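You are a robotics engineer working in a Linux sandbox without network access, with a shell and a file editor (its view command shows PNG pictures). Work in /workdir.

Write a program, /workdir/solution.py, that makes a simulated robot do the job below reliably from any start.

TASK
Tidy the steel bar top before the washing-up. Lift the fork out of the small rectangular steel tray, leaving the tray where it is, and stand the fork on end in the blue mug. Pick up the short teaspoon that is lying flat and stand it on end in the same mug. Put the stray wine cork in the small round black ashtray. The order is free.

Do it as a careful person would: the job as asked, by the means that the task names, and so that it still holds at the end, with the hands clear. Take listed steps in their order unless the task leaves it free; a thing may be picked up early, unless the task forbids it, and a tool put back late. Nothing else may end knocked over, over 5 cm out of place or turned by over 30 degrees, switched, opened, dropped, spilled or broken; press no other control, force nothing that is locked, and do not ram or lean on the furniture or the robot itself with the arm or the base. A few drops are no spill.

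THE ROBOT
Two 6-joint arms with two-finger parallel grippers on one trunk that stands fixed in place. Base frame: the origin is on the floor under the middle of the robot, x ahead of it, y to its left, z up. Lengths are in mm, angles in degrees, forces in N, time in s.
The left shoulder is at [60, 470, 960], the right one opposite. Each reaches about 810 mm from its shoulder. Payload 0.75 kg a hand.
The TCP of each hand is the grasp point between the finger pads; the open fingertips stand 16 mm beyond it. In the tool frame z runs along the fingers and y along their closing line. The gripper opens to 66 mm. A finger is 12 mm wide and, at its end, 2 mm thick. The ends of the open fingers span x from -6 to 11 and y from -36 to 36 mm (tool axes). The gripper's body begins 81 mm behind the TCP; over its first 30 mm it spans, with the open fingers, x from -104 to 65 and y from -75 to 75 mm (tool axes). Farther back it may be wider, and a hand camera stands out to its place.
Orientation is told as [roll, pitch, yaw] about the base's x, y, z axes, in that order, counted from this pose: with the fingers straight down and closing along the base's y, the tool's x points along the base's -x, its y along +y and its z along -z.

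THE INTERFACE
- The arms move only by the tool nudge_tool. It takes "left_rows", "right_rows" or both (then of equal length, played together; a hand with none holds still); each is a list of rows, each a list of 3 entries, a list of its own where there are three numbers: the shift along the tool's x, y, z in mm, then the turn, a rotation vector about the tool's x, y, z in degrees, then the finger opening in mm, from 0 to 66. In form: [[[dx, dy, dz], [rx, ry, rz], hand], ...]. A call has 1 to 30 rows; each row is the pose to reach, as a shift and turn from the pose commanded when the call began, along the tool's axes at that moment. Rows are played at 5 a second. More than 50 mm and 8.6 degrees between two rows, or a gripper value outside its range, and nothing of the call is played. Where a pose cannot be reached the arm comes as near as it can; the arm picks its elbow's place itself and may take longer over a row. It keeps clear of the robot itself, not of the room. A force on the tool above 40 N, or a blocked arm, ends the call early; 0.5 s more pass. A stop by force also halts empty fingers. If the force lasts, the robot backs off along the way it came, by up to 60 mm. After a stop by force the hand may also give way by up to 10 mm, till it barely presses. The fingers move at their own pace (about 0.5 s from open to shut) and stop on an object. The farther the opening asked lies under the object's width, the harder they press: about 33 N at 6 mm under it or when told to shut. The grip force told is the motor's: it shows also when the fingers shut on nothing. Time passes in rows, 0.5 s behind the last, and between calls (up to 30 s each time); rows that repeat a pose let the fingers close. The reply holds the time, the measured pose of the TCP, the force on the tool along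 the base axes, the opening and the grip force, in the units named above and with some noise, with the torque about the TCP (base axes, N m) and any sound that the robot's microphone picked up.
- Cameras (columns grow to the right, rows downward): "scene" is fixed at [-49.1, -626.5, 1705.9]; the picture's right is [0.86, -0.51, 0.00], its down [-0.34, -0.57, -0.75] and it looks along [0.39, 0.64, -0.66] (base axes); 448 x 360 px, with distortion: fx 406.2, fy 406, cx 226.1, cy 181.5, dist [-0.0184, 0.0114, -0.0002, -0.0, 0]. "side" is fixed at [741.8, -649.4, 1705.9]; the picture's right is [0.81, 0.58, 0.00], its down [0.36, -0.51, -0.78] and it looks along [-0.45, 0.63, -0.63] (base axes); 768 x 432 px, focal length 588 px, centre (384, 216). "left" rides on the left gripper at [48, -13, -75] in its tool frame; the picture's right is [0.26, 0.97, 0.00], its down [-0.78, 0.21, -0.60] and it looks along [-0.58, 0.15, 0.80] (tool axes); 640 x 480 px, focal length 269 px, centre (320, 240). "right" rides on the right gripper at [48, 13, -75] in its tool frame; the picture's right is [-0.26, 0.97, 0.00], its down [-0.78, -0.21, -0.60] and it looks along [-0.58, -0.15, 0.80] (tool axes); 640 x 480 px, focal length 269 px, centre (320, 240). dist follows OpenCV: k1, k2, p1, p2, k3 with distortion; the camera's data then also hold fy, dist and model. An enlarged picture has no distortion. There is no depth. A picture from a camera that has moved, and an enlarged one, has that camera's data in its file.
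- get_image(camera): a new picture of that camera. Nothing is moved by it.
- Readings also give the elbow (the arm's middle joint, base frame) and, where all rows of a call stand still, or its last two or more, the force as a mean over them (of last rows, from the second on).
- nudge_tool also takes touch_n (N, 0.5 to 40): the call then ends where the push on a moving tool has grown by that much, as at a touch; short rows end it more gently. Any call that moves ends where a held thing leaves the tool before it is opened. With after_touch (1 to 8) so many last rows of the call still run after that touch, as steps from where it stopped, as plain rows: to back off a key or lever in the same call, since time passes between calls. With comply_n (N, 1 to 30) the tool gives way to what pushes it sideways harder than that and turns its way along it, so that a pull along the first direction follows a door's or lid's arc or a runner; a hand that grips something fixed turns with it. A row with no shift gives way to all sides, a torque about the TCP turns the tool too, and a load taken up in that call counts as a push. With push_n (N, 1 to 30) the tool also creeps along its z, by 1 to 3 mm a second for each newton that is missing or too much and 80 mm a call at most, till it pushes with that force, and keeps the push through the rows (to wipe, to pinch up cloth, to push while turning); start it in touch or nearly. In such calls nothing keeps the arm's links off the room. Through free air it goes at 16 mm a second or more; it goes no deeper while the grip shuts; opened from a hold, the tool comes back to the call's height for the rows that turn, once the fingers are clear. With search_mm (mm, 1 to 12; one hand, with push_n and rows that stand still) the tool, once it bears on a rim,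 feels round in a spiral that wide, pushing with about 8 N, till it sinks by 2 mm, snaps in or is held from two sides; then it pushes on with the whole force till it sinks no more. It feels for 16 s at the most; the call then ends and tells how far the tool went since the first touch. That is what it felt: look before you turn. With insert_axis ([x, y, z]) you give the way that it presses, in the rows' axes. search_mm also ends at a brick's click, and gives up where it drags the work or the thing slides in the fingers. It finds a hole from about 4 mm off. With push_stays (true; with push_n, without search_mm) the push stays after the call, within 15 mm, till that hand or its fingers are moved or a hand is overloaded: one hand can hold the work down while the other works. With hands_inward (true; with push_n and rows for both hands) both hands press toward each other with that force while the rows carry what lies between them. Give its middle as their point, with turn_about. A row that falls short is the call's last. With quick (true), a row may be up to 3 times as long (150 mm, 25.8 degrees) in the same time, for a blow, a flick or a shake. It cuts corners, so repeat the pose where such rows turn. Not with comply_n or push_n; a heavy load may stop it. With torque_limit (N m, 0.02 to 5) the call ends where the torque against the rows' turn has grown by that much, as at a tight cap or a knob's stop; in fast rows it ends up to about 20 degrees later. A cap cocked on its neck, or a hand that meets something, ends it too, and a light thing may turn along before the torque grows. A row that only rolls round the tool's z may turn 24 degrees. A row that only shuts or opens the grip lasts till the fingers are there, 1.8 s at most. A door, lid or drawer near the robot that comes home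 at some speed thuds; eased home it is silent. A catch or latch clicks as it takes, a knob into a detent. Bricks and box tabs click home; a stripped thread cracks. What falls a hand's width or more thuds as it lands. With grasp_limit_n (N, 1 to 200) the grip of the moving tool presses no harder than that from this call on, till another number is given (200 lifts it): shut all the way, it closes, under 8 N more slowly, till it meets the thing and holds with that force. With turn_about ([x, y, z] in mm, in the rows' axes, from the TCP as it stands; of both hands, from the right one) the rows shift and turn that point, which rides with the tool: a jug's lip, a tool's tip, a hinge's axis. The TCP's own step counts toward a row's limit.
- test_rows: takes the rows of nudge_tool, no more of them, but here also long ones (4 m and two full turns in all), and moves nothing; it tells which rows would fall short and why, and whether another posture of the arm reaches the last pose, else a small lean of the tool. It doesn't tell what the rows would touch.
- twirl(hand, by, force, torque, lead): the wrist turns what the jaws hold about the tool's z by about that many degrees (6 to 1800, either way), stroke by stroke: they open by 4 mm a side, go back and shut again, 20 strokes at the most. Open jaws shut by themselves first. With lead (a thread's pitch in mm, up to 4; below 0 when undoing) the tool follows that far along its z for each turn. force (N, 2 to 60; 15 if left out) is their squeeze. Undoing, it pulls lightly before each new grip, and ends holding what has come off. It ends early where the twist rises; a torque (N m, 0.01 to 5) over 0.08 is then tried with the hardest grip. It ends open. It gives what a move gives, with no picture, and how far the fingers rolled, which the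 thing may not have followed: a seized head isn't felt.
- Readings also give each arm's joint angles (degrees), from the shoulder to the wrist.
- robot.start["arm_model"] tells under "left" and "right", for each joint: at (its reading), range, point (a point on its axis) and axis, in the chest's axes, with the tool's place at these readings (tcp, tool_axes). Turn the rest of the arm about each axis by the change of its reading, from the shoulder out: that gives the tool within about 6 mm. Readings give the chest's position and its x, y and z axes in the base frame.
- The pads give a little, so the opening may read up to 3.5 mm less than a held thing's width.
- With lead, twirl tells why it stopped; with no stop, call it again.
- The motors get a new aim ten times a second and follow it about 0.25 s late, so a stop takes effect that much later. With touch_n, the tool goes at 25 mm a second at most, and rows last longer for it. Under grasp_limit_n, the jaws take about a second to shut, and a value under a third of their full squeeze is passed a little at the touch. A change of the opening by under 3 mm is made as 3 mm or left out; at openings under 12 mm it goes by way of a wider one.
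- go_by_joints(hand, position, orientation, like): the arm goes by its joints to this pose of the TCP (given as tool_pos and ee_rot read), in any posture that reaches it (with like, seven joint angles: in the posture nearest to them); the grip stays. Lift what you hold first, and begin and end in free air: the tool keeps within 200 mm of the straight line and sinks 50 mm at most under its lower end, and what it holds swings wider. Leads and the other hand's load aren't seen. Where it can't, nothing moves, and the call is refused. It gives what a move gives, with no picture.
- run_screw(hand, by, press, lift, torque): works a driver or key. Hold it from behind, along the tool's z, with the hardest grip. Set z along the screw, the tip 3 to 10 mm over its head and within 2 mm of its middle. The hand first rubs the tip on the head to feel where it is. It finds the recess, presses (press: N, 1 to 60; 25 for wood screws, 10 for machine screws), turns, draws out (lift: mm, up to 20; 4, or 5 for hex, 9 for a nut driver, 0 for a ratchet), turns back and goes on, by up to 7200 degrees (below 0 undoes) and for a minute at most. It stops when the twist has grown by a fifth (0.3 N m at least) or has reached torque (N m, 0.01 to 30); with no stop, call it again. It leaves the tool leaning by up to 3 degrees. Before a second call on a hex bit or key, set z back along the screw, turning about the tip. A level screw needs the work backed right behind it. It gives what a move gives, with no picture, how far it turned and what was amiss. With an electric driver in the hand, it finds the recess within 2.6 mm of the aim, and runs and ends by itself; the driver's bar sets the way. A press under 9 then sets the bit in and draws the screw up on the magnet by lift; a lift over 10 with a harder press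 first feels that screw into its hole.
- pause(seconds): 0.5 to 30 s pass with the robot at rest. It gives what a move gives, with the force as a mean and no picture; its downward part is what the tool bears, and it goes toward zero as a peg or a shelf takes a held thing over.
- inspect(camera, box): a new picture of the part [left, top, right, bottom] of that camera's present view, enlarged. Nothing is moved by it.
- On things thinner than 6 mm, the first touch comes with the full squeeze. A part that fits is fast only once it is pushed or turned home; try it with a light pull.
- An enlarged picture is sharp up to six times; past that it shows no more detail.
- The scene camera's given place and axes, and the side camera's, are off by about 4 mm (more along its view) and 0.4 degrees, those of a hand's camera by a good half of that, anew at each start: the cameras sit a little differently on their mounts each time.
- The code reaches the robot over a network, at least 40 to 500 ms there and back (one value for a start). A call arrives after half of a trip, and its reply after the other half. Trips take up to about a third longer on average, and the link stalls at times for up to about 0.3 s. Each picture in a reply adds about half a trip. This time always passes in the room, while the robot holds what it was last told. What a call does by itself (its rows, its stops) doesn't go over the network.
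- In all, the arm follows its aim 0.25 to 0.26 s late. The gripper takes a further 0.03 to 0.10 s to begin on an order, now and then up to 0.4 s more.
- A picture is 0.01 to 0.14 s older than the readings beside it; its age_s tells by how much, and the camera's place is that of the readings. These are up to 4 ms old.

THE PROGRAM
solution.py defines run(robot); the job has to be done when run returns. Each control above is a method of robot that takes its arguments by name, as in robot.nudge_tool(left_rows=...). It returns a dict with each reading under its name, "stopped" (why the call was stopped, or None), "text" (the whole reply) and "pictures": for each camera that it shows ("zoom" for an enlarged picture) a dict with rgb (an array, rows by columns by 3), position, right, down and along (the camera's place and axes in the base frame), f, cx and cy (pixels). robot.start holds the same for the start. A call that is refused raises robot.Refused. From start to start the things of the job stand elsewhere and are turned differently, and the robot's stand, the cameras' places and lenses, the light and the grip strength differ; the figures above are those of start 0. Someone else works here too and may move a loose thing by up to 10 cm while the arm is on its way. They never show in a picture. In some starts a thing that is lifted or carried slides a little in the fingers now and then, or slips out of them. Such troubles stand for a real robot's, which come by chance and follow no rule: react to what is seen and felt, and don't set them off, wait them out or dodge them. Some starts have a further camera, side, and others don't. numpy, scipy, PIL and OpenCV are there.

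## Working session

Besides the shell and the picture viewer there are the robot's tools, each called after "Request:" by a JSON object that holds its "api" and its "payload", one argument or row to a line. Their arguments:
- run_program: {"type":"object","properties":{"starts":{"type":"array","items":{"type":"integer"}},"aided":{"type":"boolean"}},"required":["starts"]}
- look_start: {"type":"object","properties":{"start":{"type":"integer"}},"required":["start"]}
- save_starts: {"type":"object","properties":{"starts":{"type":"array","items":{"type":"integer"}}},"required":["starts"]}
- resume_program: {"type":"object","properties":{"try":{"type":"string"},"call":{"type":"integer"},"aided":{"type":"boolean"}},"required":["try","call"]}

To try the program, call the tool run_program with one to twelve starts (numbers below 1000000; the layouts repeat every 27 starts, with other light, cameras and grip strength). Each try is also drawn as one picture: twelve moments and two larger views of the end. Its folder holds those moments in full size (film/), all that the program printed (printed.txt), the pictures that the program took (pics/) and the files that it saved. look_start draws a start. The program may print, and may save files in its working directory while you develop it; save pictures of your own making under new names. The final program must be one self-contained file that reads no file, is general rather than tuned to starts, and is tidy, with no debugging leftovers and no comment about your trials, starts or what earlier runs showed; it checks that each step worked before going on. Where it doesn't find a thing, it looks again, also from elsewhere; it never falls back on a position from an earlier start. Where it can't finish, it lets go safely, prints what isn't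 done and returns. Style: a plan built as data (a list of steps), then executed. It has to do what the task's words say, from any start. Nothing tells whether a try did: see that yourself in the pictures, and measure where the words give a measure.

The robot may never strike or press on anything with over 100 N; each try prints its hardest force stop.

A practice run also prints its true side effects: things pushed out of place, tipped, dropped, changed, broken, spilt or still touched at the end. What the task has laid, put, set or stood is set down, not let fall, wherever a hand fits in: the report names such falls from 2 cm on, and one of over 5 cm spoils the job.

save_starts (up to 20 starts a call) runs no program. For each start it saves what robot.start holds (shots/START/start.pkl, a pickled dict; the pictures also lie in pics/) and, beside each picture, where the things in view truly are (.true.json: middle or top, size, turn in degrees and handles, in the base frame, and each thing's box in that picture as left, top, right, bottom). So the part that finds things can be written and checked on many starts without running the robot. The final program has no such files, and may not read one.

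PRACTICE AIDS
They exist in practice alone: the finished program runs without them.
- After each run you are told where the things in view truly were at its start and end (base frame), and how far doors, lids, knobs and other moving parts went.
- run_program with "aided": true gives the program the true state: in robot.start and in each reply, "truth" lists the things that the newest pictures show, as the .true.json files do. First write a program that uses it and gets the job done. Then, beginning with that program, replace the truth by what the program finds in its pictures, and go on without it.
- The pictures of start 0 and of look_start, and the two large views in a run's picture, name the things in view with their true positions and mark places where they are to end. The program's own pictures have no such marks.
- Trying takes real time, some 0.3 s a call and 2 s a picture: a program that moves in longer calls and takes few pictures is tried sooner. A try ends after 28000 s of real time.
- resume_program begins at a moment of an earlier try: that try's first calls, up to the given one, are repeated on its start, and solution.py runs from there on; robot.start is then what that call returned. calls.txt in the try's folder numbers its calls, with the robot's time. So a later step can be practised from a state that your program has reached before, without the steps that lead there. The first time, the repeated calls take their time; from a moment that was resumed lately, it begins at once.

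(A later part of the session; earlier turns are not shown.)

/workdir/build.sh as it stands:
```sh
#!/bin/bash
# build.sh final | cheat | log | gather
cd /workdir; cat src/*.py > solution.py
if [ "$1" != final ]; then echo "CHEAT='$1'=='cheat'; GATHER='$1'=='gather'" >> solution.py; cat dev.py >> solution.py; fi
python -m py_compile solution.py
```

Request:
{"api": "run_program", "payload": {
  "starts": [41,42,43,44,45,46,47,48,49,50,51,62]
}}

```text
start 41: the program ran to its end; ended at 327 s after 188 calls; force stops 0; side effects: none; picture: runs/015_start41/film.png
truly, at the start (base frame, mm): fork middle [470.0, -280.0, 935.0], turned 178.0 degrees; mug middle [696.0, -177.0, 968.0], turned -94.0 degrees; teaspoon middle [481.0, -93.0, 927.0], turned 164.0 degrees; wine cork middle [394.0, 32.0, 931.0], turned -110.0 degrees; ashtray middle [417.0, 152.0, 934.0], turned 39.0 degrees; white beer tap middle [520.0, 485.0, 1275.0], turned to -0.0 degrees (shut 0.0, open 50.0); amber beer tap middle [520.0, 640.0, 1275.0], turned to 0.0 degrees (shut 0.0, open 50.0); dark beer tap middle [520.0, 285.0, 1275.0], turned to 0.0 degrees (shut 0.0, open 50.0); cherry beer tap middle [520.0, 175.0, 1275.0], turned to -0.0 degrees (shut 0.0, open 50.0); sausage tray middle [470.0, -280.0, 932.0], turned 145.0 degrees; blonde beer tap middle [520.0, 790.0, 1275.0], turned to -0.0 degrees (shut 0.0, open 50.0); sleeve of plastic cups middle [575.0, 200.0, 1020.0], turned 0.0 degrees; spray bottle trigger middle [675.0, 263.0, 1113.0], turned to -0.0 degrees (shut 0.0, open 20.0)
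truly, at the end (base frame, mm): fork middle [717.0, -160.0, 1011.0], turned -177.0 degrees; mug middle [696.0, -177.0, 968.0], turned -94.0 degrees; teaspoon middle [721.0, -157.0, 991.0], turned -170.0 degrees; wine cork middle [416.0, 153.0, 939.0], turned -64.0 degrees; ashtray middle [417.0, 152.0, 934.0], turned 38.0 degrees; white beer tap middle [520.0, 485.0, 1275.0], turned to -0.0 degrees (shut 0.0, open 50.0); amber beer tap middle [520.0, 640.0, 1275.0], turned to 0.0 degrees (shut 0.0, open 50.0); dark beer tap middle [520.0, 285.0, 1275.0], turned to 0.0 degrees (shut 0.0, open 50.0); sausage tray middle [469.0, -288.0, 932.0], turned 144.0 degrees; cherry beer tap middle [520.0, 175.0, 1275.0], turned to -0.0 degrees (shut 0.0, open 50.0); blonde beer tap middle [520.0, 790.0, 1275.0], turned to -0.0 degrees (shut 0.0, open 50.0); sleeve of plastic cups middle [575.0, 200.0, 1020.0], turned 0.0 degrees; sink spout middle [652.0, -652.0, 1035.0], turned to -26.0 degrees (shut -42.0, open 42.0); spray bottle trigger middle [675.0, 263.0, 1113.0], turned to -0.0 degrees (shut 0.0, open 20.0)
truly, parts that move: white beer tap turns from 0 (shut) to 50 (open) degrees: -0 at the start, -0 to -0 on the way, -0 at the end; amber beer tap turns from 0 (shut) to 50 (open) degrees: 0 at the start, 0 to 0 on the way, 0 at the end; dark beer tap turns from 0 (shut) to 50 (open) degrees: 0 at the start, 0 to 0 on the way, 0 at the end; cherry beer tap turns from 0 (shut) to 50 (open) degrees: -0 at the start, -0 to -0 on the way, -0 at the end; blonde beer tap turns from 0 (shut) to 50 (open) degrees: -0 at the start, -0 to -0 on the way, -0 at the end; spray bottle trigger turns from 0 (shut) to 20 (open) degrees: -0 at the start, -0 to -0 on the way, -0 at the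 end; sink spout turns from -42 (shut) to 42 (open) degrees: -26 at the start, -26 to -26 on the way, -26 at the end

start 42: the program ran to its end; ended at 310 s after 156 calls; force stops 0; side effects: none; picture: runs/015_start42/film.png
truly, at the start (base frame, mm): fork middle [420.0, -230.0, 935.0], turned 178.0 degrees; mug middle [537.0, -60.0, 968.0], turned 0.0 degrees; teaspoon middle [396.0, -35.0, 927.0], turned -14.0 degrees; wine cork middle [405.0, 73.0, 931.0], turned -97.0 degrees; ashtray middle [388.0, 203.0, 934.0], turned -154.0 degrees; white beer tap middle [470.0, 535.0, 1275.0], turned to -0.0 degrees (shut 0.0, open 50.0); dark beer tap middle [470.0, 335.0, 1275.0], turned to 0.0 degrees (shut 0.0, open 50.0); amber beer tap middle [470.0, 690.0, 1275.0], turned to 0.0 degrees (shut 0.0, open 50.0); cherry beer tap middle [470.0, 225.0, 1275.0], turned to -0.0 degrees (shut 0.0, open 50.0); sleeve of plastic cups middle [525.0, 250.0, 1020.0], turned 0.0 degrees; sink spout middle [602.0, -602.0, 1035.0], turned to -26.0 degrees (shut -42.0, open 42.0); sausage tray middle [420.0, -230.0, 932.0], turned 145.0 degrees; spray bottle trigger middle [625.0, 313.0, 1113.0], turned to -0.0 degrees (shut 0.0, open 20.0); spray bottle middle [635.0, 285.0, 1039.0], turned -70.0 degrees; hot tap middle [679.0, -581.0, 967.0], turned to 0.0 degrees (shut 0.0, open 180.0)
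truly, at the end (base frame, mm): fork middle [540.0, -55.0, 1011.0], turned -170.0 degrees; mug middle [537.0, -60.0, 968.0], turned 0.0 degrees; teaspoon middle [543.0, -58.0, 991.0], turned -174.0 degrees; wine cork middle [388.0, 206.0, 939.0], turned -114.0 degrees; ashtray middle [385.0, 204.0, 934.0], turned -155.0 degrees; white beer tap middle [470.0, 535.0, 1275.0], turned to -0.0 degrees (shut 0.0, open 50.0); dark beer tap middle [470.0, 335.0, 1275.0], turned to 0.0 degrees (shut 0.0, open 50.0); amber beer tap middle [470.0, 690.0, 1275.0], turned to 0.0 degrees (shut 0.0, open 50.0); cherry beer tap middle [470.0, 225.0, 1275.0], turned to -0.0 degrees (shut 0.0, open 50.0); sleeve of plastic cups middle [525.0, 250.0, 1020.0], turned 0.0 degrees; sink spout middle [602.0, -602.0, 1035.0], turned to -26.0 degrees (shut -42.0, open 42.0); sausage tray middle [420.0, -227.0, 932.0], turned 146.0 degrees; spray bottle middle [635.0, 285.0, 1039.0], turned -70.0 degrees; hot tap middle [679.0, -581.0, 967.0], turned to 0.0 degrees (shut 0.0, open 180.0)
truly, parts that move: white beer tap turns from 0 (shut) to 50 (open) degrees: -0 at the start, -0 to -0 on the way, -0 at the end; dark beer tap turns from 0 (shut) to 50 (open) degrees: 0 at the start, 0 to 0 on the way, 0 at the end; amber beer tap turns from 0 (shut) to 50 (open) degrees: 0 at the start, 0 to 0 on the way, 0 at the end; cherry beer tap turns from 0 (shut) to 50 (open) degrees: -0 at the start, -0 to -0 on the way, -0 at the end; sink spout turns from -42 (shut) to 42 (open) degrees: -26 at the start, -26 to -26 on the way, -26 at the end; spray bottle trigger turns from 0 (shut) to 20 (open) degrees: -0 at the start, -0 to -0 on the way, -0 at the end; hot tap turns from 0 (shut) to 180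 (open) degrees: 0 at the start, 0 to 0 on the way, 0 at the end

start 43: the program ran to its end; ended at 298 s after 177 calls; force stops 0; side effects: none; picture: runs/015_start43/film.png
truly, at the start (base frame, mm): fork middle [420.0, -230.0, 935.0], turned 178.0 degrees; mug middle [628.0, -55.0, 968.0], turned -161.0 degrees; teaspoon middle [370.0, -70.0, 927.0], turned -180.0 degrees; wine cork middle [336.0, -16.0, 931.0], turned 50.0 degrees; ashtray middle [425.0, 140.0, 934.0], turned 43.0 degrees; white beer tap middle [470.0, 535.0, 1275.0], turned to -0.0 degrees (shut 0.0, open 50.0); dark beer tap middle [470.0, 335.0, 1275.0], turned to 0.0 degrees (shut 0.0, open 50.0); amber beer tap middle [470.0, 690.0, 1275.0], turned to 0.0 degrees (shut 0.0, open 50.0); cherry beer tap middle [470.0, 225.0, 1275.0], turned to -0.0 degrees (shut 0.0, open 50.0); sleeve of plastic cups middle [525.0, 250.0, 1020.0], turned 0.0 degrees; sink spout middle [602.0, -602.0, 1035.0], turned to -26.0 degrees (shut -42.0, open 42.0); sausage tray middle [420.0, -230.0, 932.0], turned 145.0 degrees; spray bottle trigger middle [625.0, 313.0, 1113.0], turned to -0.0 degrees (shut 0.0, open 20.0); spray bottle middle [635.0, 285.0, 1039.0], turned -70.0 degrees; hot tap middle [679.0, -581.0, 967.0], turned to 0.0 degrees (shut 0.0, open 180.0)
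truly, at the end (base frame, mm): fork middle [649.0, -27.0, 1012.0], turned -120.0 degrees; mug middle [628.0, -54.0, 968.0], turned -161.0 degrees; teaspoon middle [654.0, -26.0, 992.0], turned -128.0 degrees; wine cork middle [424.0, 141.0, 939.0], turned 47.0 degrees; ashtray middle [425.0, 140.0, 934.0], turned 43.0 degrees; white beer tap middle [470.0, 535.0, 1275.0], turned to -0.0 degrees (shut 0.0, open 50.0); dark beer tap middle [470.0, 335.0, 1275.0], turned to 0.0 degrees (shut 0.0, open 50.0); amber beer tap middle [470.0, 690.0, 1275.0], turned to 0.0 degrees (shut 0.0, open 50.0); cherry beer tap middle [470.0, 225.0, 1275.0], turned to -0.0 degrees (shut 0.0, open 50.0); sleeve of plastic cups middle [525.0, 250.0, 1020.0], turned 0.0 degrees; sink spout middle [602.0, -602.0, 1035.0], turned to -26.0 degrees (shut -42.0, open 42.0); sausage tray middle [421.0, -221.0, 932.0], turned 146.0 degrees; spray bottle middle [635.0, 285.0, 1039.0], turned -70.0 degrees
truly, parts that move: white beer tap turns from 0 (shut) to 50 (open) degrees: -0 at the start, -0 to -0 on the way, -0 at the end; dark beer tap turns from 0 (shut) to 50 (open) degrees: 0 at the start, 0 to 0 on the way, 0 at the end; amber beer tap turns from 0 (shut) to 50 (open) degrees: 0 at the start, 0 to 0 on the way, 0 at the end; cherry beer tap turns from 0 (shut) to 50 (open) degrees: -0 at the start, -0 to -0 on the way, -0 at the end; sink spout turns from -42 (shut) to 42 (open) degrees: -26 at the start, -26 to -26 on the way, -26 at the end; spray bottle trigger turns from 0 (shut) to 20 (open) degrees: -0 at the start, -0 to -0 on the way, -0 at the end; hot tap turns from 0 (shut) to 180 (open) degrees: 0 at the start, 0 to 0 on the way, 0 at the end
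Setback: the cork is not seen under the hand

start 44: the program ran to its end; ended at 522 s after 286 calls; force stops 0; side effects: none; picture: runs/015_start44/film.png
truly, at the start (base frame, mm): fork middle [420.0, -230.0, 935.0], turned 178.0 degrees; mug middle [630.0, -66.0, 968.0], turned 12.0 degrees; teaspoon middle [407.0, -24.0, 927.0], turned -54.0 degrees; wine cork middle [407.0, 166.0, 931.0], turned -91.0 degrees; ashtray middle [315.0, 171.0, 934.0], turned 96.0 degrees; cherry beer tap middle [470.0, 225.0, 1275.0], turned to -0.0 degrees (shut 0.0, open 50.0); dark beer tap middle [470.0, 335.0, 1275.0], turned to 0.0 degrees (shut 0.0, open 50.0); sleeve of plastic cups middle [525.0, 250.0, 1020.0], turned 0.0 degrees; sink spout middle [602.0, -602.0, 1035.0], turned to -26.0 degrees (shut -42.0, open 42.0); sausage tray middle [420.0, -230.0, 932.0], turned 145.0 degrees; spray bottle trigger middle [625.0, 313.0, 1113.0], turned to -0.0 degrees (shut 0.0, open 20.0); table bin middle [615.0, 105.0, 1005.0], turned 0.0 degrees; hot tap middle [679.0, -581.0, 967.0], turned to 0.0 degrees (shut 0.0, open 180.0)
truly, at the end (base frame, mm): fork middle [638.0, -65.0, 1007.0], turned -168.0 degrees; mug middle [630.0, -67.0, 968.0], turned 12.0 degrees; teaspoon middle [635.0, -54.0, 993.0], turned -172.0 degrees; wine cork middle [312.0, 174.0, 939.0], turned -92.0 degrees; ashtray middle [312.0, 172.0, 934.0], turned 96.0 degrees; white beer tap middle [470.0, 535.0, 1275.0], turned to -0.0 degrees (shut 0.0, open 50.0); dark beer tap middle [470.0, 335.0, 1275.0], turned to 0.0 degrees (shut 0.0, open 50.0); cherry beer tap middle [470.0, 225.0, 1275.0], turned to -0.0 degrees (shut 0.0, open 50.0); sleeve of plastic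 cups middle [525.0, 250.0, 1020.0], turned 0.0 degrees; sink spout middle [602.0, -602.0, 1035.0], turned to -26.0 degrees (shut -42.0, open 42.0); sausage tray middle [421.0, -226.0, 932.0], turned 146.0 degrees; spray bottle trigger middle [625.0, 313.0, 1113.0], turned to -0.0 degrees (shut 0.0, open 20.0); spray bottle middle [635.0, 285.0, 1039.0], turned -70.0 degrees
truly, parts that move: cherry beer tap turns from 0 (shut) to 50 (open) degrees: -0 at the start, -0 to -0 on the way, -0 at the end; dark beer tap turns from 0 (shut) to 50 (open) degrees: 0 at the start, 0 to 0 on the way, 0 at the end; sink spout turns from -42 (shut) to 42 (open) degrees: -26 at the start, -26 to -26 on the way, -26 at the end; spray bottle trigger turns from 0 (shut) to 20 (open) degrees: -0 at the start, -0 to -0 on the way, -0 at the end; hot tap turns from 0 (shut) to 180 (open) degrees: 0 at the start, 0 to 0 on the way, 0 at the end; white beer tap turns from 0 (shut) to 50 (open) degrees: -0 at the start, -0 to -0 on the way, -0 at the end
Setback: the fingers do not hold the teaspoon
Setback: the right arm stopped: stopped in row 7 (right hand): the held thing left the tool; the commanded pose is now the measured one

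start 45: the program ran to its end; ended at 247 s after 152 calls; force stops 0; side effects: none; picture: runs/015_start45/film.png
truly, at the start (base frame, mm): fork middle [470.0, -280.0, 935.0], turned 178.0 degrees; mug middle [672.0, -147.0, 968.0], turned -55.0 degrees; teaspoon middle [384.0, -106.0, 928.0], turned 170.0 degrees; wine cork middle [427.0, 66.0, 931.0], turned -93.0 degrees; ashtray middle [391.0, 215.0, 934.0], turned -76.0 degrees; white beer tap middle [520.0, 485.0, 1275.0], turned to -0.0 degrees (shut 0.0, open 50.0); amber beer tap middle [520.0, 640.0, 1275.0], turned to 0.0 degrees (shut 0.0, open 50.0); dark beer tap middle [520.0, 285.0, 1275.0], turned to 0.0 degrees (shut 0.0, open 50.0); sausage tray middle [470.0, -280.0, 932.0], turned 145.0 degrees; cherry beer tap middle [520.0, 175.0, 1275.0], turned to -0.0 degrees (shut 0.0, open 50.0); blonde beer tap middle [520.0, 790.0, 1275.0], turned to -0.0 degrees (shut 0.0, open 50.0); sleeve of plastic cups middle [575.0, 200.0, 1020.0], turned 0.0 degrees; sink spout middle [652.0, -652.0, 1035.0], turned to -26.0 degrees (shut -42.0, open 42.0)
truly, at the end (base frame, mm): fork middle [682.0, -132.0, 1011.0], turned -176.0 degrees; mug middle [672.0, -147.0, 968.0], turned -55.0 degrees; teaspoon middle [686.0, -133.0, 991.0], turned 177.0 degrees; wine cork middle [393.0, 219.0, 939.0], turned -166.0 degrees; ashtray middle [390.0, 219.0, 934.0], turned -76.0 degrees; white beer tap middle [520.0, 485.0, 1275.0], turned to -0.0 degrees (shut 0.0, open 50.0); amber beer tap middle [520.0, 640.0, 1275.0], turned to 0.0 degrees (shut 0.0, open 50.0); dark beer tap middle [520.0, 285.0, 1275.0], turned to 0.0 degrees (shut 0.0, open 50.0); sausage tray middle [470.0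, -278.0, 932.0], turned 145.0 degrees; cherry beer tap middle [520.0, 175.0, 1275.0], turned to -0.0 degrees (shut 0.0, open 50.0); blonde beer tap middle [520.0, 790.0, 1275.0], turned to -0.0 degrees (shut 0.0, open 50.0); sleeve of plastic cups middle [575.0, 200.0, 1020.0], turned 0.0 degrees; sink spout middle [652.0, -652.0, 1035.0], turned to -26.0 degrees (shut -42.0, open 42.0)
truly, parts that move: white beer tap turns from 0 (shut) to 50 (open) degrees: -0 at the start, -0 to -0 on the way, -0 at the end; amber beer tap turns from 0 (shut) to 50 (open) degrees: 0 at the start, 0 to 0 on the way, 0 at the end; dark beer tap turns from 0 (shut) to 50 (open) degrees: 0 at the start, 0 to 0 on the way, 0 at the end; cherry beer tap turns from 0 (shut) to 50 (open) degrees: -0 at the start, -0 to -0 on the way, -0 at the end; blonde beer tap turns from 0 (shut) to 50 (open) degrees: -0 at the start, -0 to -0 on the way, -0 at the end; sink spout turns from -42 (shut) to 42 (open) degrees: -26 at the start, -26 to -26 on the way, -26 at the end

start 46: the program ran to its end; ended at 270 s after 168 calls; force stops 0; side effects: none; picture: runs/015_start46/film.png
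truly, at the start (base frame, mm): fork middle [470.0, -130.0, 935.0], turned 178.0 degrees; mug middle [587.0, 40.0, 968.0], turned 0.0 degrees; teaspoon middle [436.0, 44.0, 927.0], turned 12.0 degrees; wine cork middle [438.0, 170.0, 931.0], turned 21.0 degrees; ashtray middle [442.0, 262.0, 934.0], turned 147.0 degrees; cherry beer tap middle [520.0, 325.0, 1275.0], turned to -0.0 degrees (shut 0.0, open 50.0); dark beer tap middle [520.0, 435.0, 1275.0], turned to 0.0 degrees (shut 0.0, open 50.0); sleeve of plastic cups middle [575.0, 350.0, 1020.0], turned 0.0 degrees; sink spout middle [652.0, -502.0, 1035.0], turned to -26.0 degrees (shut -42.0, open 42.0); table bin middle [665.0, 205.0, 1005.0], turned 0.0 degrees; sausage tray middle [470.0, -130.0, 932.0], turned 145.0 degrees
truly, at the end (base frame, mm): fork middle [588.0, 60.0, 1008.0], turned -140.0 degrees; mug middle [587.0, 40.0, 968.0], turned 0.0 degrees; teaspoon middle [589.0, 23.0, 993.0], turned 152.0 degrees; wine cork middle [442.0, 266.0, 939.0], turned 179.0 degrees; ashtray middle [442.0, 266.0, 934.0], turned 147.0 degrees; dark beer tap middle [520.0, 435.0, 1275.0], turned to 0.0 degrees (shut 0.0, open 50.0); cherry beer tap middle [520.0, 325.0, 1275.0], turned to -0.0 degrees (shut 0.0, open 50.0); white beer tap middle [520.0, 635.0, 1275.0], turned to -0.0 degrees (shut 0.0, open 50.0); sleeve of plastic cups middle [575.0, 350.0, 1020.0], turned 0.0 degrees; sink spout middle [652.0, -502.0, 1035.0], turned to -26.0 degrees (shut -42.0, open 42.0); spray bottle middle [685.0, 385.0, 1039.0], turned -70.0 degrees
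truly, parts that move: cherry beer tap turns from 0 (shut) to 50 (open) degrees: -0 at the start, -0 to -0 on the way, -0 at the end; dark beer tap turns from 0 (shut) to 50 (open) degrees: 0 at the start, 0 to 0 on the way, 0 at the end; sink spout turns from -42 (shut) to 42 (open) degrees: -26 at the start, -26 to -26 on the way, -26 at the end; white beer tap turns from 0 (shut) to 50 (open) degrees: -0 at the start, -0 to -0 on the way, -0 at the end; hot tap turns from 0 (shut) to 180 (open) degrees: 0 at the start, 0 to 0 on the way, 0 at the end
Setback: the cork is not seen under the hand

start 47: the program ran to its end; ended at 301 s after 153 calls; force stops 0; side effects: none; picture: runs/015_start47/film.png
truly, at the start (base frame, mm): fork middle [420.0, -230.0, 935.0], turned 178.0 degrees; mug middle [641.0, -71.0, 968.0], turned -126.0 degrees; teaspoon middle [341.0, -43.0, 927.0], turned 150.0 degrees; wine cork middle [319.0, 59.0, 931.0], turned -76.0 degrees; ashtray middle [348.0, 277.0, 934.0], turned -149.0 degrees; white beer tap middle [470.0, 535.0, 1275.0], turned to -0.0 degrees (shut 0.0, open 50.0); dark beer tap middle [470.0, 335.0, 1275.0], turned to 0.0 degrees (shut 0.0, open 50.0); amber beer tap middle [470.0, 690.0, 1275.0], turned to 0.0 degrees (shut 0.0, open 50.0); cherry beer tap middle [470.0, 225.0, 1275.0], turned to -0.0 degrees (shut 0.0, open 50.0); sleeve of plastic cups middle [525.0, 250.0, 1020.0], turned 0.0 degrees; sink spout middle [602.0, -602.0, 1035.0], turned to -26.0 degrees (shut -42.0, open 42.0); sausage tray middle [420.0, -230.0, 932.0], turned 145.0 degrees; spray bottle trigger middle [625.0, 313.0, 1113.0], turned to -0.0 degrees (shut 0.0, open 20.0); spray bottle middle [635.0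, 285.0, 1039.0], turned -70.0 degrees; hot tap middle [679.0, -581.0, 967.0], turned to 0.0 degrees (shut 0.0, open 180.0)
truly, at the end (base frame, mm): fork middle [671.0, -52.0, 1011.0], turned -164.0 degrees; mug middle [641.0, -71.0, 968.0], turned -127.0 degrees; teaspoon middle [674.0, -51.0, 991.0], turned -148.0 degrees; wine cork middle [351.0, 278.0, 939.0], turned -48.0 degrees; ashtray middle [347.0, 275.0, 934.0], turned -149.0 degrees; white beer tap middle [470.0, 535.0, 1275.0], turned to -0.0 degrees (shut 0.0, open 50.0); dark beer tap middle [470.0, 335.0, 1275.0], turned to 0.0 degrees (shut 0.0, open 50.0); amber beer tap middle [470.0, 690.0, 1275.0], turned to 0.0 degrees (shut 0.0, open 50.0); cherry beer tap middle [470.0, 225.0, 1275.0], turned to -0.0 degrees (shut 0.0, open 50.0); sleeve of plastic cups middle [525.0, 250.0, 1020.0], turned 0.0 degrees; sink spout middle [602.0, -602.0, 1035.0], turned to -26.0 degrees (shut -42.0, open 42.0); sausage tray middle [421.0, -228.0, 932.0], turned 145.0 degrees; spray bottle middle [635.0, 285.0, 1039.0], turned -70.0 degrees
truly, parts that move: white beer tap turns from 0 (shut) to 50 (open) degrees: -0 at the start, -0 to -0 on the way, -0 at the end; dark beer tap turns from 0 (shut) to 50 (open) degrees: 0 at the start, 0 to 0 on the way, 0 at the end; amber beer tap turns from 0 (shut) to 50 (open) degrees: 0 at the start, 0 to 0 on the way, 0 at the end; cherry beer tap turns from 0 (shut) to 50 (open) degrees: -0 at the start, -0 to -0 on the way, -0 at the end; sink spout turns from -42 (shut) to 42 (open) degrees: -26 at the start, -26 to -26 on the way, -26 at the end; spray bottle trigger turns from 0 (shut) to 20 (open) degrees: -0 at the start, -0 to -0 on the way, -0 at the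 end; hot tap turns from 0 (shut) to 180 (open) degrees: 0 at the start, 0 to 0 on the way, 0 at the end

start 48: the program ran to its end; ended at 283 s after 149 calls; force stops 0; side effects: none; picture: runs/015_start48/film.png
truly, at the start (base frame, mm): fork middle [420.0, -180.0, 935.0], turned 178.0 degrees; mug middle [537.0, -10.0, 968.0], turned 0.0 degrees; teaspoon middle [345.0, 16.0, 927.0], turned -2.0 degrees; wine cork middle [453.0, 226.0, 931.0], turned -124.0 degrees; ashtray middle [336.0, 298.0, 934.0], turned -31.0 degrees; cherry beer tap middle [470.0, 275.0, 1275.0], turned to -0.0 degrees (shut 0.0, open 50.0); dark beer tap middle [470.0, 385.0, 1275.0], turned to 0.0 degrees (shut 0.0, open 50.0); sink spout middle [602.0, -552.0, 1035.0], turned to -26.0 degrees (shut -42.0, open 42.0); sleeve of plastic cups middle [525.0, 300.0, 1020.0], turned 0.0 degrees; sausage tray middle [420.0, -180.0, 932.0], turned 145.0 degrees; table bin middle [615.0, 155.0, 1005.0], turned 0.0 degrees; hot tap middle [679.0, -531.0, 967.0], turned to 0.0 degrees (shut 0.0, open 180.0)
truly, at the end (base frame, mm): fork middle [545.0, -4.0, 1008.0], turned -158.0 degrees; mug middle [537.0, -10.0, 968.0], turned 0.0 degrees; teaspoon middle [543.0, 2.0, 992.0], turned -147.0 degrees; wine cork middle [332.0, 298.0, 939.0], turned -54.0 degrees; ashtray middle [334.0, 296.0, 934.0], turned -31.0 degrees; dark beer tap middle [470.0, 385.0, 1275.0], turned to 0.0 degrees (shut 0.0, open 50.0); cherry beer tap middle [470.0, 275.0, 1275.0], turned to -0.0 degrees (shut 0.0, open 50.0); sleeve of plastic cups middle [525.0, 300.0, 1020.0], turned 0.0 degrees; sink spout middle [602.0, -552.0, 1035.0], turned to -26.0 degrees (shut -42.0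, open 42.0); spray bottle middle [635.0, 335.0, 1039.0], turned -70.0 degrees; sausage tray middle [420.0, -179.0, 932.0], turned 145.0 degrees; hot tap middle [679.0, -531.0, 967.0], turned to 0.0 degrees (shut 0.0, open 180.0)
truly, parts that move: cherry beer tap turns from 0 (shut) to 50 (open) degrees: -0 at the start, -0 to -0 on the way, -0 at the end; dark beer tap turns from 0 (shut) to 50 (open) degrees: 0 at the start, 0 to 0 on the way, 0 at the end; sink spout turns from -42 (shut) to 42 (open) degrees: -26 at the start, -26 to -26 on the way, -26 at the end; hot tap turns from 0 (shut) to 180 (open) degrees: 0 at the start, 0 to 0 on the way, 0 at the end; spray bottle trigger turns from 0 (shut) to 20 (open) degrees: -0 at the start, -0 to -0 on the way, -0 at the end

start 49: the program ran to its end; ended at 244 s after 147 calls; force stops 0; side effects: none; picture: runs/015_start49/film.png
truly, at the start (base frame, mm): fork middle [420.0, -230.0, 935.0], turned 178.0 degrees; mug middle [628.0, -69.0, 968.0], turned -27.0 degrees; teaspoon middle [406.0, -74.0, 927.0], turned -177.0 degrees; wine cork middle [392.0, -24.0, 931.0], turned 4.0 degrees; ashtray middle [418.0, 186.0, 934.0], turned 8.0 degrees; white beer tap middle [470.0, 535.0, 1275.0], turned to -0.0 degrees (shut 0.0, open 50.0); dark beer tap middle [470.0, 335.0, 1275.0], turned to 0.0 degrees (shut 0.0, open 50.0); amber beer tap middle [470.0, 690.0, 1275.0], turned to 0.0 degrees (shut 0.0, open 50.0); cherry beer tap middle [470.0, 225.0, 1275.0], turned to -0.0 degrees (shut 0.0, open 50.0); sleeve of plastic cups middle [525.0, 250.0, 1020.0], turned 0.0 degrees; sink spout middle [602.0, -602.0, 1035.0], turned to -26.0 degrees (shut -42.0, open 42.0);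 sausage tray middle [420.0, -230.0, 932.0], turned 145.0 degrees; spray bottle trigger middle [625.0, 313.0, 1113.0], turned to -0.0 degrees (shut 0.0, open 20.0); spray bottle middle [635.0, 285.0, 1039.0], turned -70.0 degrees; hot tap middle [679.0, -581.0, 967.0], turned to 0.0 degrees (shut 0.0, open 180.0)
truly, at the end (base frame, mm): fork middle [632.0, -57.0, 1011.0], turned -168.0 degrees; mug middle [628.0, -69.0, 968.0], turned -27.0 degrees; teaspoon middle [636.0, -56.0, 991.0], turned -172.0 degrees; wine cork middle [413.0, 185.0, 939.0], turned 71.0 degrees; ashtray middle [417.0, 186.0, 934.0], turned 8.0 degrees; white beer tap middle [470.0, 535.0, 1275.0], turned to -0.0 degrees (shut 0.0, open 50.0); dark beer tap middle [470.0, 335.0, 1275.0], turned to 0.0 degrees (shut 0.0, open 50.0); amber beer tap middle [470.0, 690.0, 1275.0], turned to 0.0 degrees (shut 0.0, open 50.0); cherry beer tap middle [470.0, 225.0, 1275.0], turned to -0.0 degrees (shut 0.0, open 50.0); sleeve of plastic cups middle [525.0, 250.0, 1020.0], turned 0.0 degrees; sink spout middle [602.0, -602.0, 1035.0], turned to -26.0 degrees (shut -42.0, open 42.0); sausage tray middle [419.0, -238.0, 932.0], turned 144.0 degrees; spray bottle trigger middle [625.0, 313.0, 1113.0], turned to -0.0 degrees (shut 0.0, open 20.0); spray bottle middle [635.0, 285.0, 1039.0], turned -70.0 degrees
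truly, parts that move: white beer tap turns from 0 (shut) to 50 (open) degrees: -0 at the start, -0 to -0 on the way, -0 at the end; dark beer tap turns from 0 (shut) to 50 (open) degrees: 0 at the start, 0 to 0 on the way, 0 at the end; amber beer tap turns from 0 (shut) to 50 (open) degrees: 0 at the start, 0 to 0 on the way, 0 at the end; cherry beer tap turns from 0 (shut) to 50 (open) degrees: -0 at the start, -0 to -0 on the way, -0 at the end; sink spout turns from -42 (shut) to 42 (open) degrees: -26 at the start, -26 to -26 on the way, -26 at the end; spray bottle trigger turns from 0 (shut) to 20 (open) degrees: -0 at the start, -0 to -0 on the way, -0 at the end; hot tap turns from 0 (shut) to 180 (open) degrees: 0 at the start, 0 to 0 on the way, 0 at the end

start 50: the program ran to its end; ended at 420 s after 218 calls; force stops 0; side effects: none; picture: runs/015_start50/film.png
truly, at the start (base frame, mm): fork middle [470.0, -180.0, 935.0], turned 178.0 degrees; mug middle [587.0, -10.0, 968.0], turned 0.0 degrees; teaspoon middle [421.0, -2.0, 927.0], turned 160.0 degrees; wine cork middle [486.0, 259.0, 931.0], turned 94.0 degrees; ashtray middle [388.0, 139.0, 934.0], turned 64.0 degrees; cherry beer tap middle [520.0, 275.0, 1275.0], turned to -0.0 degrees (shut 0.0, open 50.0); dark beer tap middle [520.0, 385.0, 1275.0], turned to 0.0 degrees (shut 0.0, open 50.0); sleeve of plastic cups middle [575.0, 300.0, 1020.0], turned 0.0 degrees; sink spout middle [652.0, -552.0, 1035.0], turned to -26.0 degrees (shut -42.0, open 42.0); sausage tray middle [470.0, -180.0, 932.0], turned 145.0 degrees; table bin middle [665.0, 155.0, 1005.0], turned 0.0 degrees; spray bottle trigger middle [675.0, 363.0, 1113.0], turned to -0.0 degrees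 (shut 0.0, open 20.0)
truly, at the end (base frame, mm): fork middle [569.0, 17.0, 1009.0], turned -99.0 degrees; mug middle [587.0, -10.0, 968.0], turned 0.0 degrees; teaspoon middle [584.0, 10.0, 992.0], turned -126.0 degrees; wine cork middle [386.0, 141.0, 939.0], turned 57.0 degrees; ashtray middle [388.0, 139.0, 934.0], turned 64.0 degrees; dark beer tap middle [520.0, 385.0, 1275.0], turned to 0.0 degrees (shut 0.0, open 50.0); white beer tap middle [520.0, 585.0, 1275.0], turned to -0.0 degrees (shut 0.0, open 50.0); cherry beer tap middle [520.0, 275.0, 1275.0], turned to -0.0 degrees (shut 0.0, open 50.0); sleeve of plastic cups middle [575.0, 300.0, 1020.0], turned 0.0 degrees; sink spout middle [652.0, -552.0, 1035.0], turned to -26.0 degrees (shut -42.0, open 42.0); spray bottle trigger middle [675.0, 363.0, 1113.0], turned to -0.0 degrees (shut 0.0, open 20.0); sausage tray middle [471.0, -179.0, 932.0], turned 145.0 degrees
truly, parts that move: cherry beer tap turns from 0 (shut) to 50 (open) degrees: -0 at the start, -0 to -0 on the way, -0 at the end; dark beer tap turns from 0 (shut) to 50 (open) degrees: 0 at the start, 0 to 0 on the way, 0 at the end; sink spout turns from -42 (shut) to 42 (open) degrees: -26 at the start, -26 to -26 on the way, -26 at the end; spray bottle trigger turns from 0 (shut) to 20 (open) degrees: -0 at the start, -0 to -0 on the way, -0 at the end; white beer tap turns from 0 (shut) to 50 (open) degrees: -0 at the start, -0 to -0 on the way, -0 at the end; hot tap turns from 0 (shut) to 180 (open) degrees: 0 at the start, 0 to 0 on the way, 0 at the end
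Setback: the right arm stopped: stopped in row 9 (right hand): the held thing left the tool; the commanded pose is now the measured one

start 51: the program ran to its end; ended at 392 s after 209 calls; force stops 0; side effects: none; picture: runs/015_start51/film.png
truly, at the start (base frame, mm): fork middle [470.0, -130.0, 935.0], turned 178.0 degrees; mug middle [587.0, 40.0, 968.0], turned 0.0 degrees; teaspoon middle [445.0, 26.0, 927.0], turned 176.0 degrees; wine cork middle [436.0, 82.0, 931.0], turned -100.0 degrees; ashtray middle [362.0, 364.0, 934.0], turned 131.0 degrees; cherry beer tap middle [520.0, 325.0, 1275.0], turned to -0.0 degrees (shut 0.0, open 50.0); sink spout middle [652.0, -502.0, 1035.0], turned to -26.0 degrees (shut -42.0, open 42.0); dark beer tap middle [520.0, 435.0, 1275.0], turned to 0.0 degrees (shut 0.0, open 50.0); sleeve of plastic cups middle [575.0, 350.0, 1020.0], turned 0.0 degrees; sausage tray middle [470.0, -130.0, 932.0], turned 145.0 degrees
truly, at the end (base frame, mm): fork middle [584.0, 48.0, 1024.0], turned 29.0 degrees; mug middle [587.0, 40.0, 968.0], turned 0.0 degrees; teaspoon middle [589.0, 32.0, 990.0], turned 160.0 degrees; wine cork middle [358.0, 371.0, 939.0], turned -178.0 degrees; ashtray middle [362.0, 363.0, 934.0], turned 132.0 degrees; dark beer tap middle [520.0, 435.0, 1275.0], turned to 0.0 degrees (shut 0.0, open 50.0); cherry beer tap middle [520.0, 325.0, 1275.0], turned to -0.0 degrees (shut 0.0, open 50.0); white beer tap middle [520.0, 635.0, 1275.0], turned to -0.0 degrees (shut 0.0, open 50.0); sleeve of plastic cups middle [575.0, 350.0, 1020.0], turned 0.0 degrees; sink spout middle [652.0, -502.0, 1035.0], turned to -26.0 degrees (shut -42.0, open 42.0); spray bottle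 trigger middle [675.0, 413.0, 1113.0], turned to -0.0 degrees (shut 0.0, open 20.0); spray bottle middle [685.0, 385.0, 1039.0], turned -70.0 degrees
truly, parts that move: cherry beer tap turns from 0 (shut) to 50 (open) degrees: -0 at the start, -0 to -0 on the way, -0 at the end; sink spout turns from -42 (shut) to 42 (open) degrees: -26 at the start, -26 to -26 on the way, -26 at the end; dark beer tap turns from 0 (shut) to 50 (open) degrees: 0 at the start, 0 to 0 on the way, 0 at the end; white beer tap turns from 0 (shut) to 50 (open) degrees: -0 at the start, -0 to -0 on the way, -0 at the end; spray bottle trigger turns from 0 (shut) to 20 (open) degrees: -0 at the start, -0 to -0 on the way, -0 at the end; hot tap turns from 0 (shut) to 180 (open) degrees: 0 at the start, 0 to 0 on the way, 0 at the end; amber beer tap turns from 0 (shut) to 50 (open) degrees: 0 at the start, 0 to 0 on the way, 0 at the end

start 62: the program ran to its end; ended at 370 s after 189 calls; force stops 0; side effects: none; picture: runs/015_start62/film.png
truly, at the start (base frame, mm): fork middle [420.0, -130.0, 935.0], turned 178.0 degrees; mug middle [642.0, 37.0, 968.0], turned -53.0 degrees; teaspoon middle [346.0, 55.0, 927.0], turned 177.0 degrees; wine cork middle [393.0, 114.0, 931.0], turned 150.0 degrees; ashtray middle [443.0, 206.0, 934.0], turned 71.0 degrees; dark beer tap middle [470.0, 435.0, 1275.0], turned to 0.0 degrees (shut 0.0, open 50.0); cherry beer tap middle [470.0, 325.0, 1275.0], turned to -0.0 degrees (shut 0.0, open 50.0); sleeve of plastic cups middle [525.0, 350.0, 1020.0], turned 0.0 degrees; sink spout middle [602.0, -502.0, 1035.0], turned to -26.0 degrees (shut -42.0, open 42.0); spray bottle trigger middle [625.0, 413.0, 1113.0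], turned to -0.0 degrees (shut 0.0, open 20.0); spray bottle middle [635.0, 385.0, 1039.0], turned -70.0 degrees; hot tap middle [679.0, -481.0, 967.0], turned to 0.0 degrees (shut 0.0, open 180.0); sausage tray middle [420.0, -130.0, 932.0], turned 145.0 degrees; table bin middle [615.0, 205.0, 1005.0], turned 0.0 degrees; cold tap middle [679.0, -607.0, 967.0], turned to -0.0 degrees (shut 0.0, open 180.0)
truly, at the end (base frame, mm): fork middle [658.0, 56.0, 1008.0], turned -177.0 degrees; mug middle [642.0, 37.0, 968.0], turned -53.0 degrees; teaspoon middle [658.0, 51.0, 992.0], turned 161.0 degrees; wine cork middle [447.0, 213.0, 939.0], turned 168.0 degrees; ashtray middle [443.0, 208.0, 934.0], turned 71.0 degrees; dark beer tap middle [470.0, 435.0, 1275.0], turned to 0.0 degrees (shut 0.0, open 50.0); cherry beer tap middle [470.0, 325.0, 1275.0], turned to -0.0 degrees (shut 0.0, open 50.0); sleeve of plastic cups middle [525.0, 350.0, 1020.0], turned 0.0 degrees; spray bottle trigger middle [625.0, 413.0, 1113.0], turned to -0.0 degrees (shut 0.0, open 20.0); sink spout middle [602.0, -502.0, 1035.0], turned to -26.0 degrees (shut -42.0, open 42.0); spray bottle middle [635.0, 385.0, 1039.0], turned -70.0 degrees
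truly, parts that move: dark beer tap turns from 0 (shut) to 50 (open) degrees: 0 at the start, 0 to 0 on the way, 0 at the end; cherry beer tap turns from 0 (shut) to 50 (open) degrees: -0 at the start, -0 to -0 on the way, -0 at the end; sink spout turns from -42 (shut) to 42 (open) degrees: -26 at the start, -26 to -26 on the way, -26 at the end; spray bottle trigger turns from 0 (shut) to 20 (open) degrees: -0 at the start, -0 to -0 on the way, -0 at the end; hot tap turns from 0 (shut) to 180 (open) degrees: 0 at the start, 0 to 0 on the way, 0 at the end; cold tap turns from 0 (shut) to 180 (open) degrees: -0 at the start, -0 to -0 on the way, -0 at the end
```

View /workdir/runs/015_start44/film.png

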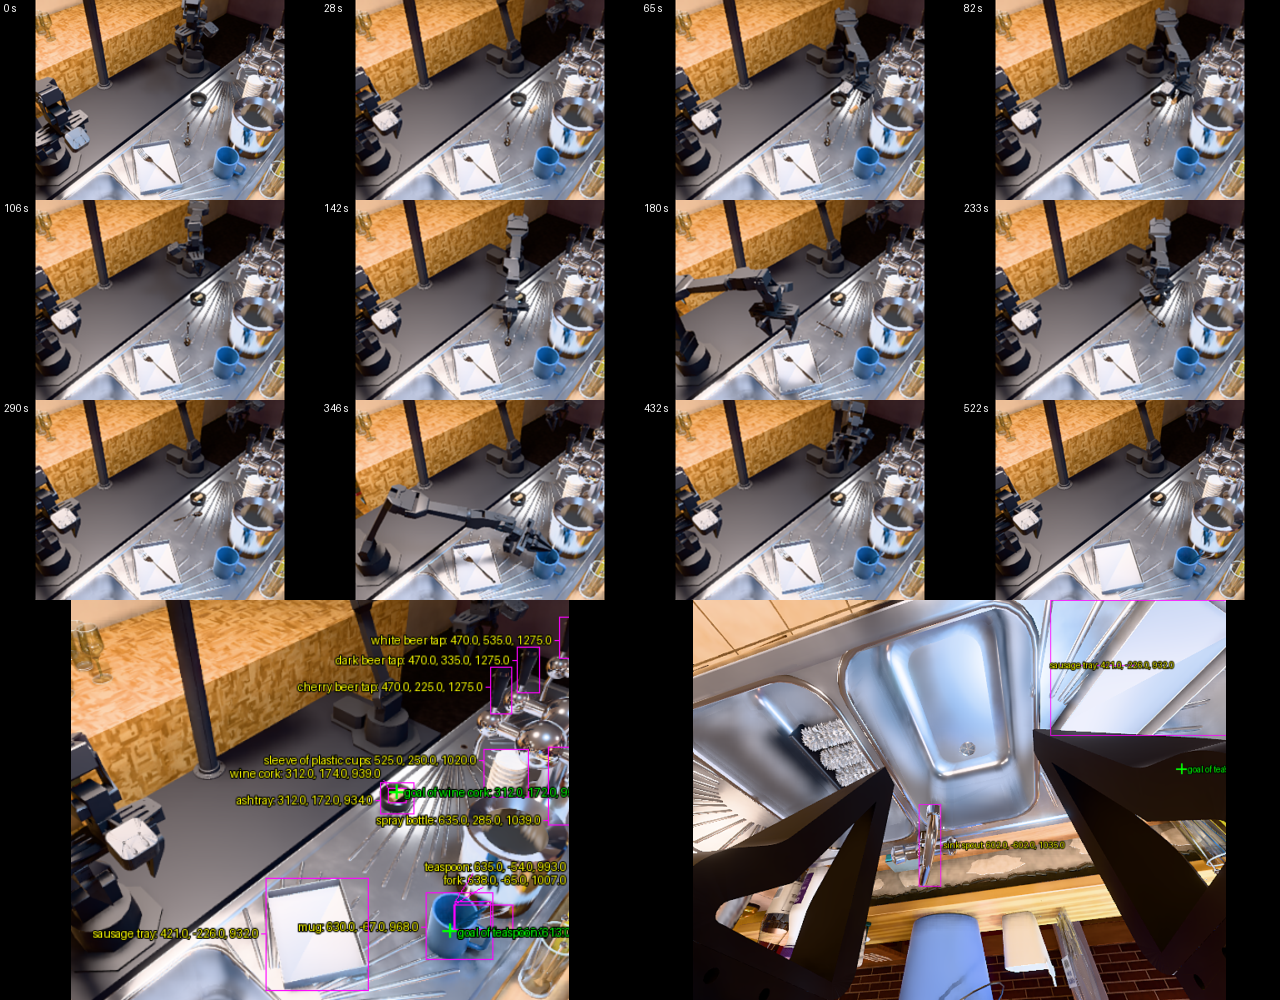

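```bash
cd /workdir; ls runs/015_start44 runs/015_start44/film; ls runs/015_start44/pics | wc -l; head -c 600 runs/015_start44/calls.txt; echo; grep -n -i "left the tool\|stopped" runs/015_start44/calls.txt runs/015_start50/calls.txt | cut -c1-250
```

```text
runs/015_start44:
calls.txt
film
film.png
pics
printed.txt
solution.py

runs/015_start44/film:
00_0s.png
01_28s.png
02_65s.png
03_82s.png
04_106s.png
05_142s.png
06_180s.png
07_233s.png
08_290s.png
09_346s.png
10_432s.png
11_522s.png
198
1 0.2 s inspect
2 2.1 s inspect
3 2.7 s inspect
4 4.2 s inspect
5 4.8 s get_image
6 6.2 s get_image
7 7.0 s inspect
8 7.7 s inspect
9 8.3 s inspect
10 8.9 s inspect
11 14.5 s nudge_tool
12 18.5 s nudge_tool
13 18.8 s get_image
14 22.0 s nudge_tool
15 22.2 s get_image
16 27.6 s nudge_tool
17 31.6 s nudge_tool
18 31.8 s get_image
19 35.2 s nudge_tool
20 35.4 s get_image
21 40.7 s nudge_tool
22 41.0 s inspect
23 41.6 s inspect
24 42.3 s inspect
25 42.9 s inspect
26 60.3 s nudge_tool
27 60.6 s get_image
28 61.4 s inspect
29 61.7 s inspect
30 65.4 s nudge_tool
31 65.6 s get_image
32 66.3 s inspect
```

```bash
cd /workdir && cp solution.py final_v1.py && ./build.sh log
```

```text
(no output)
```

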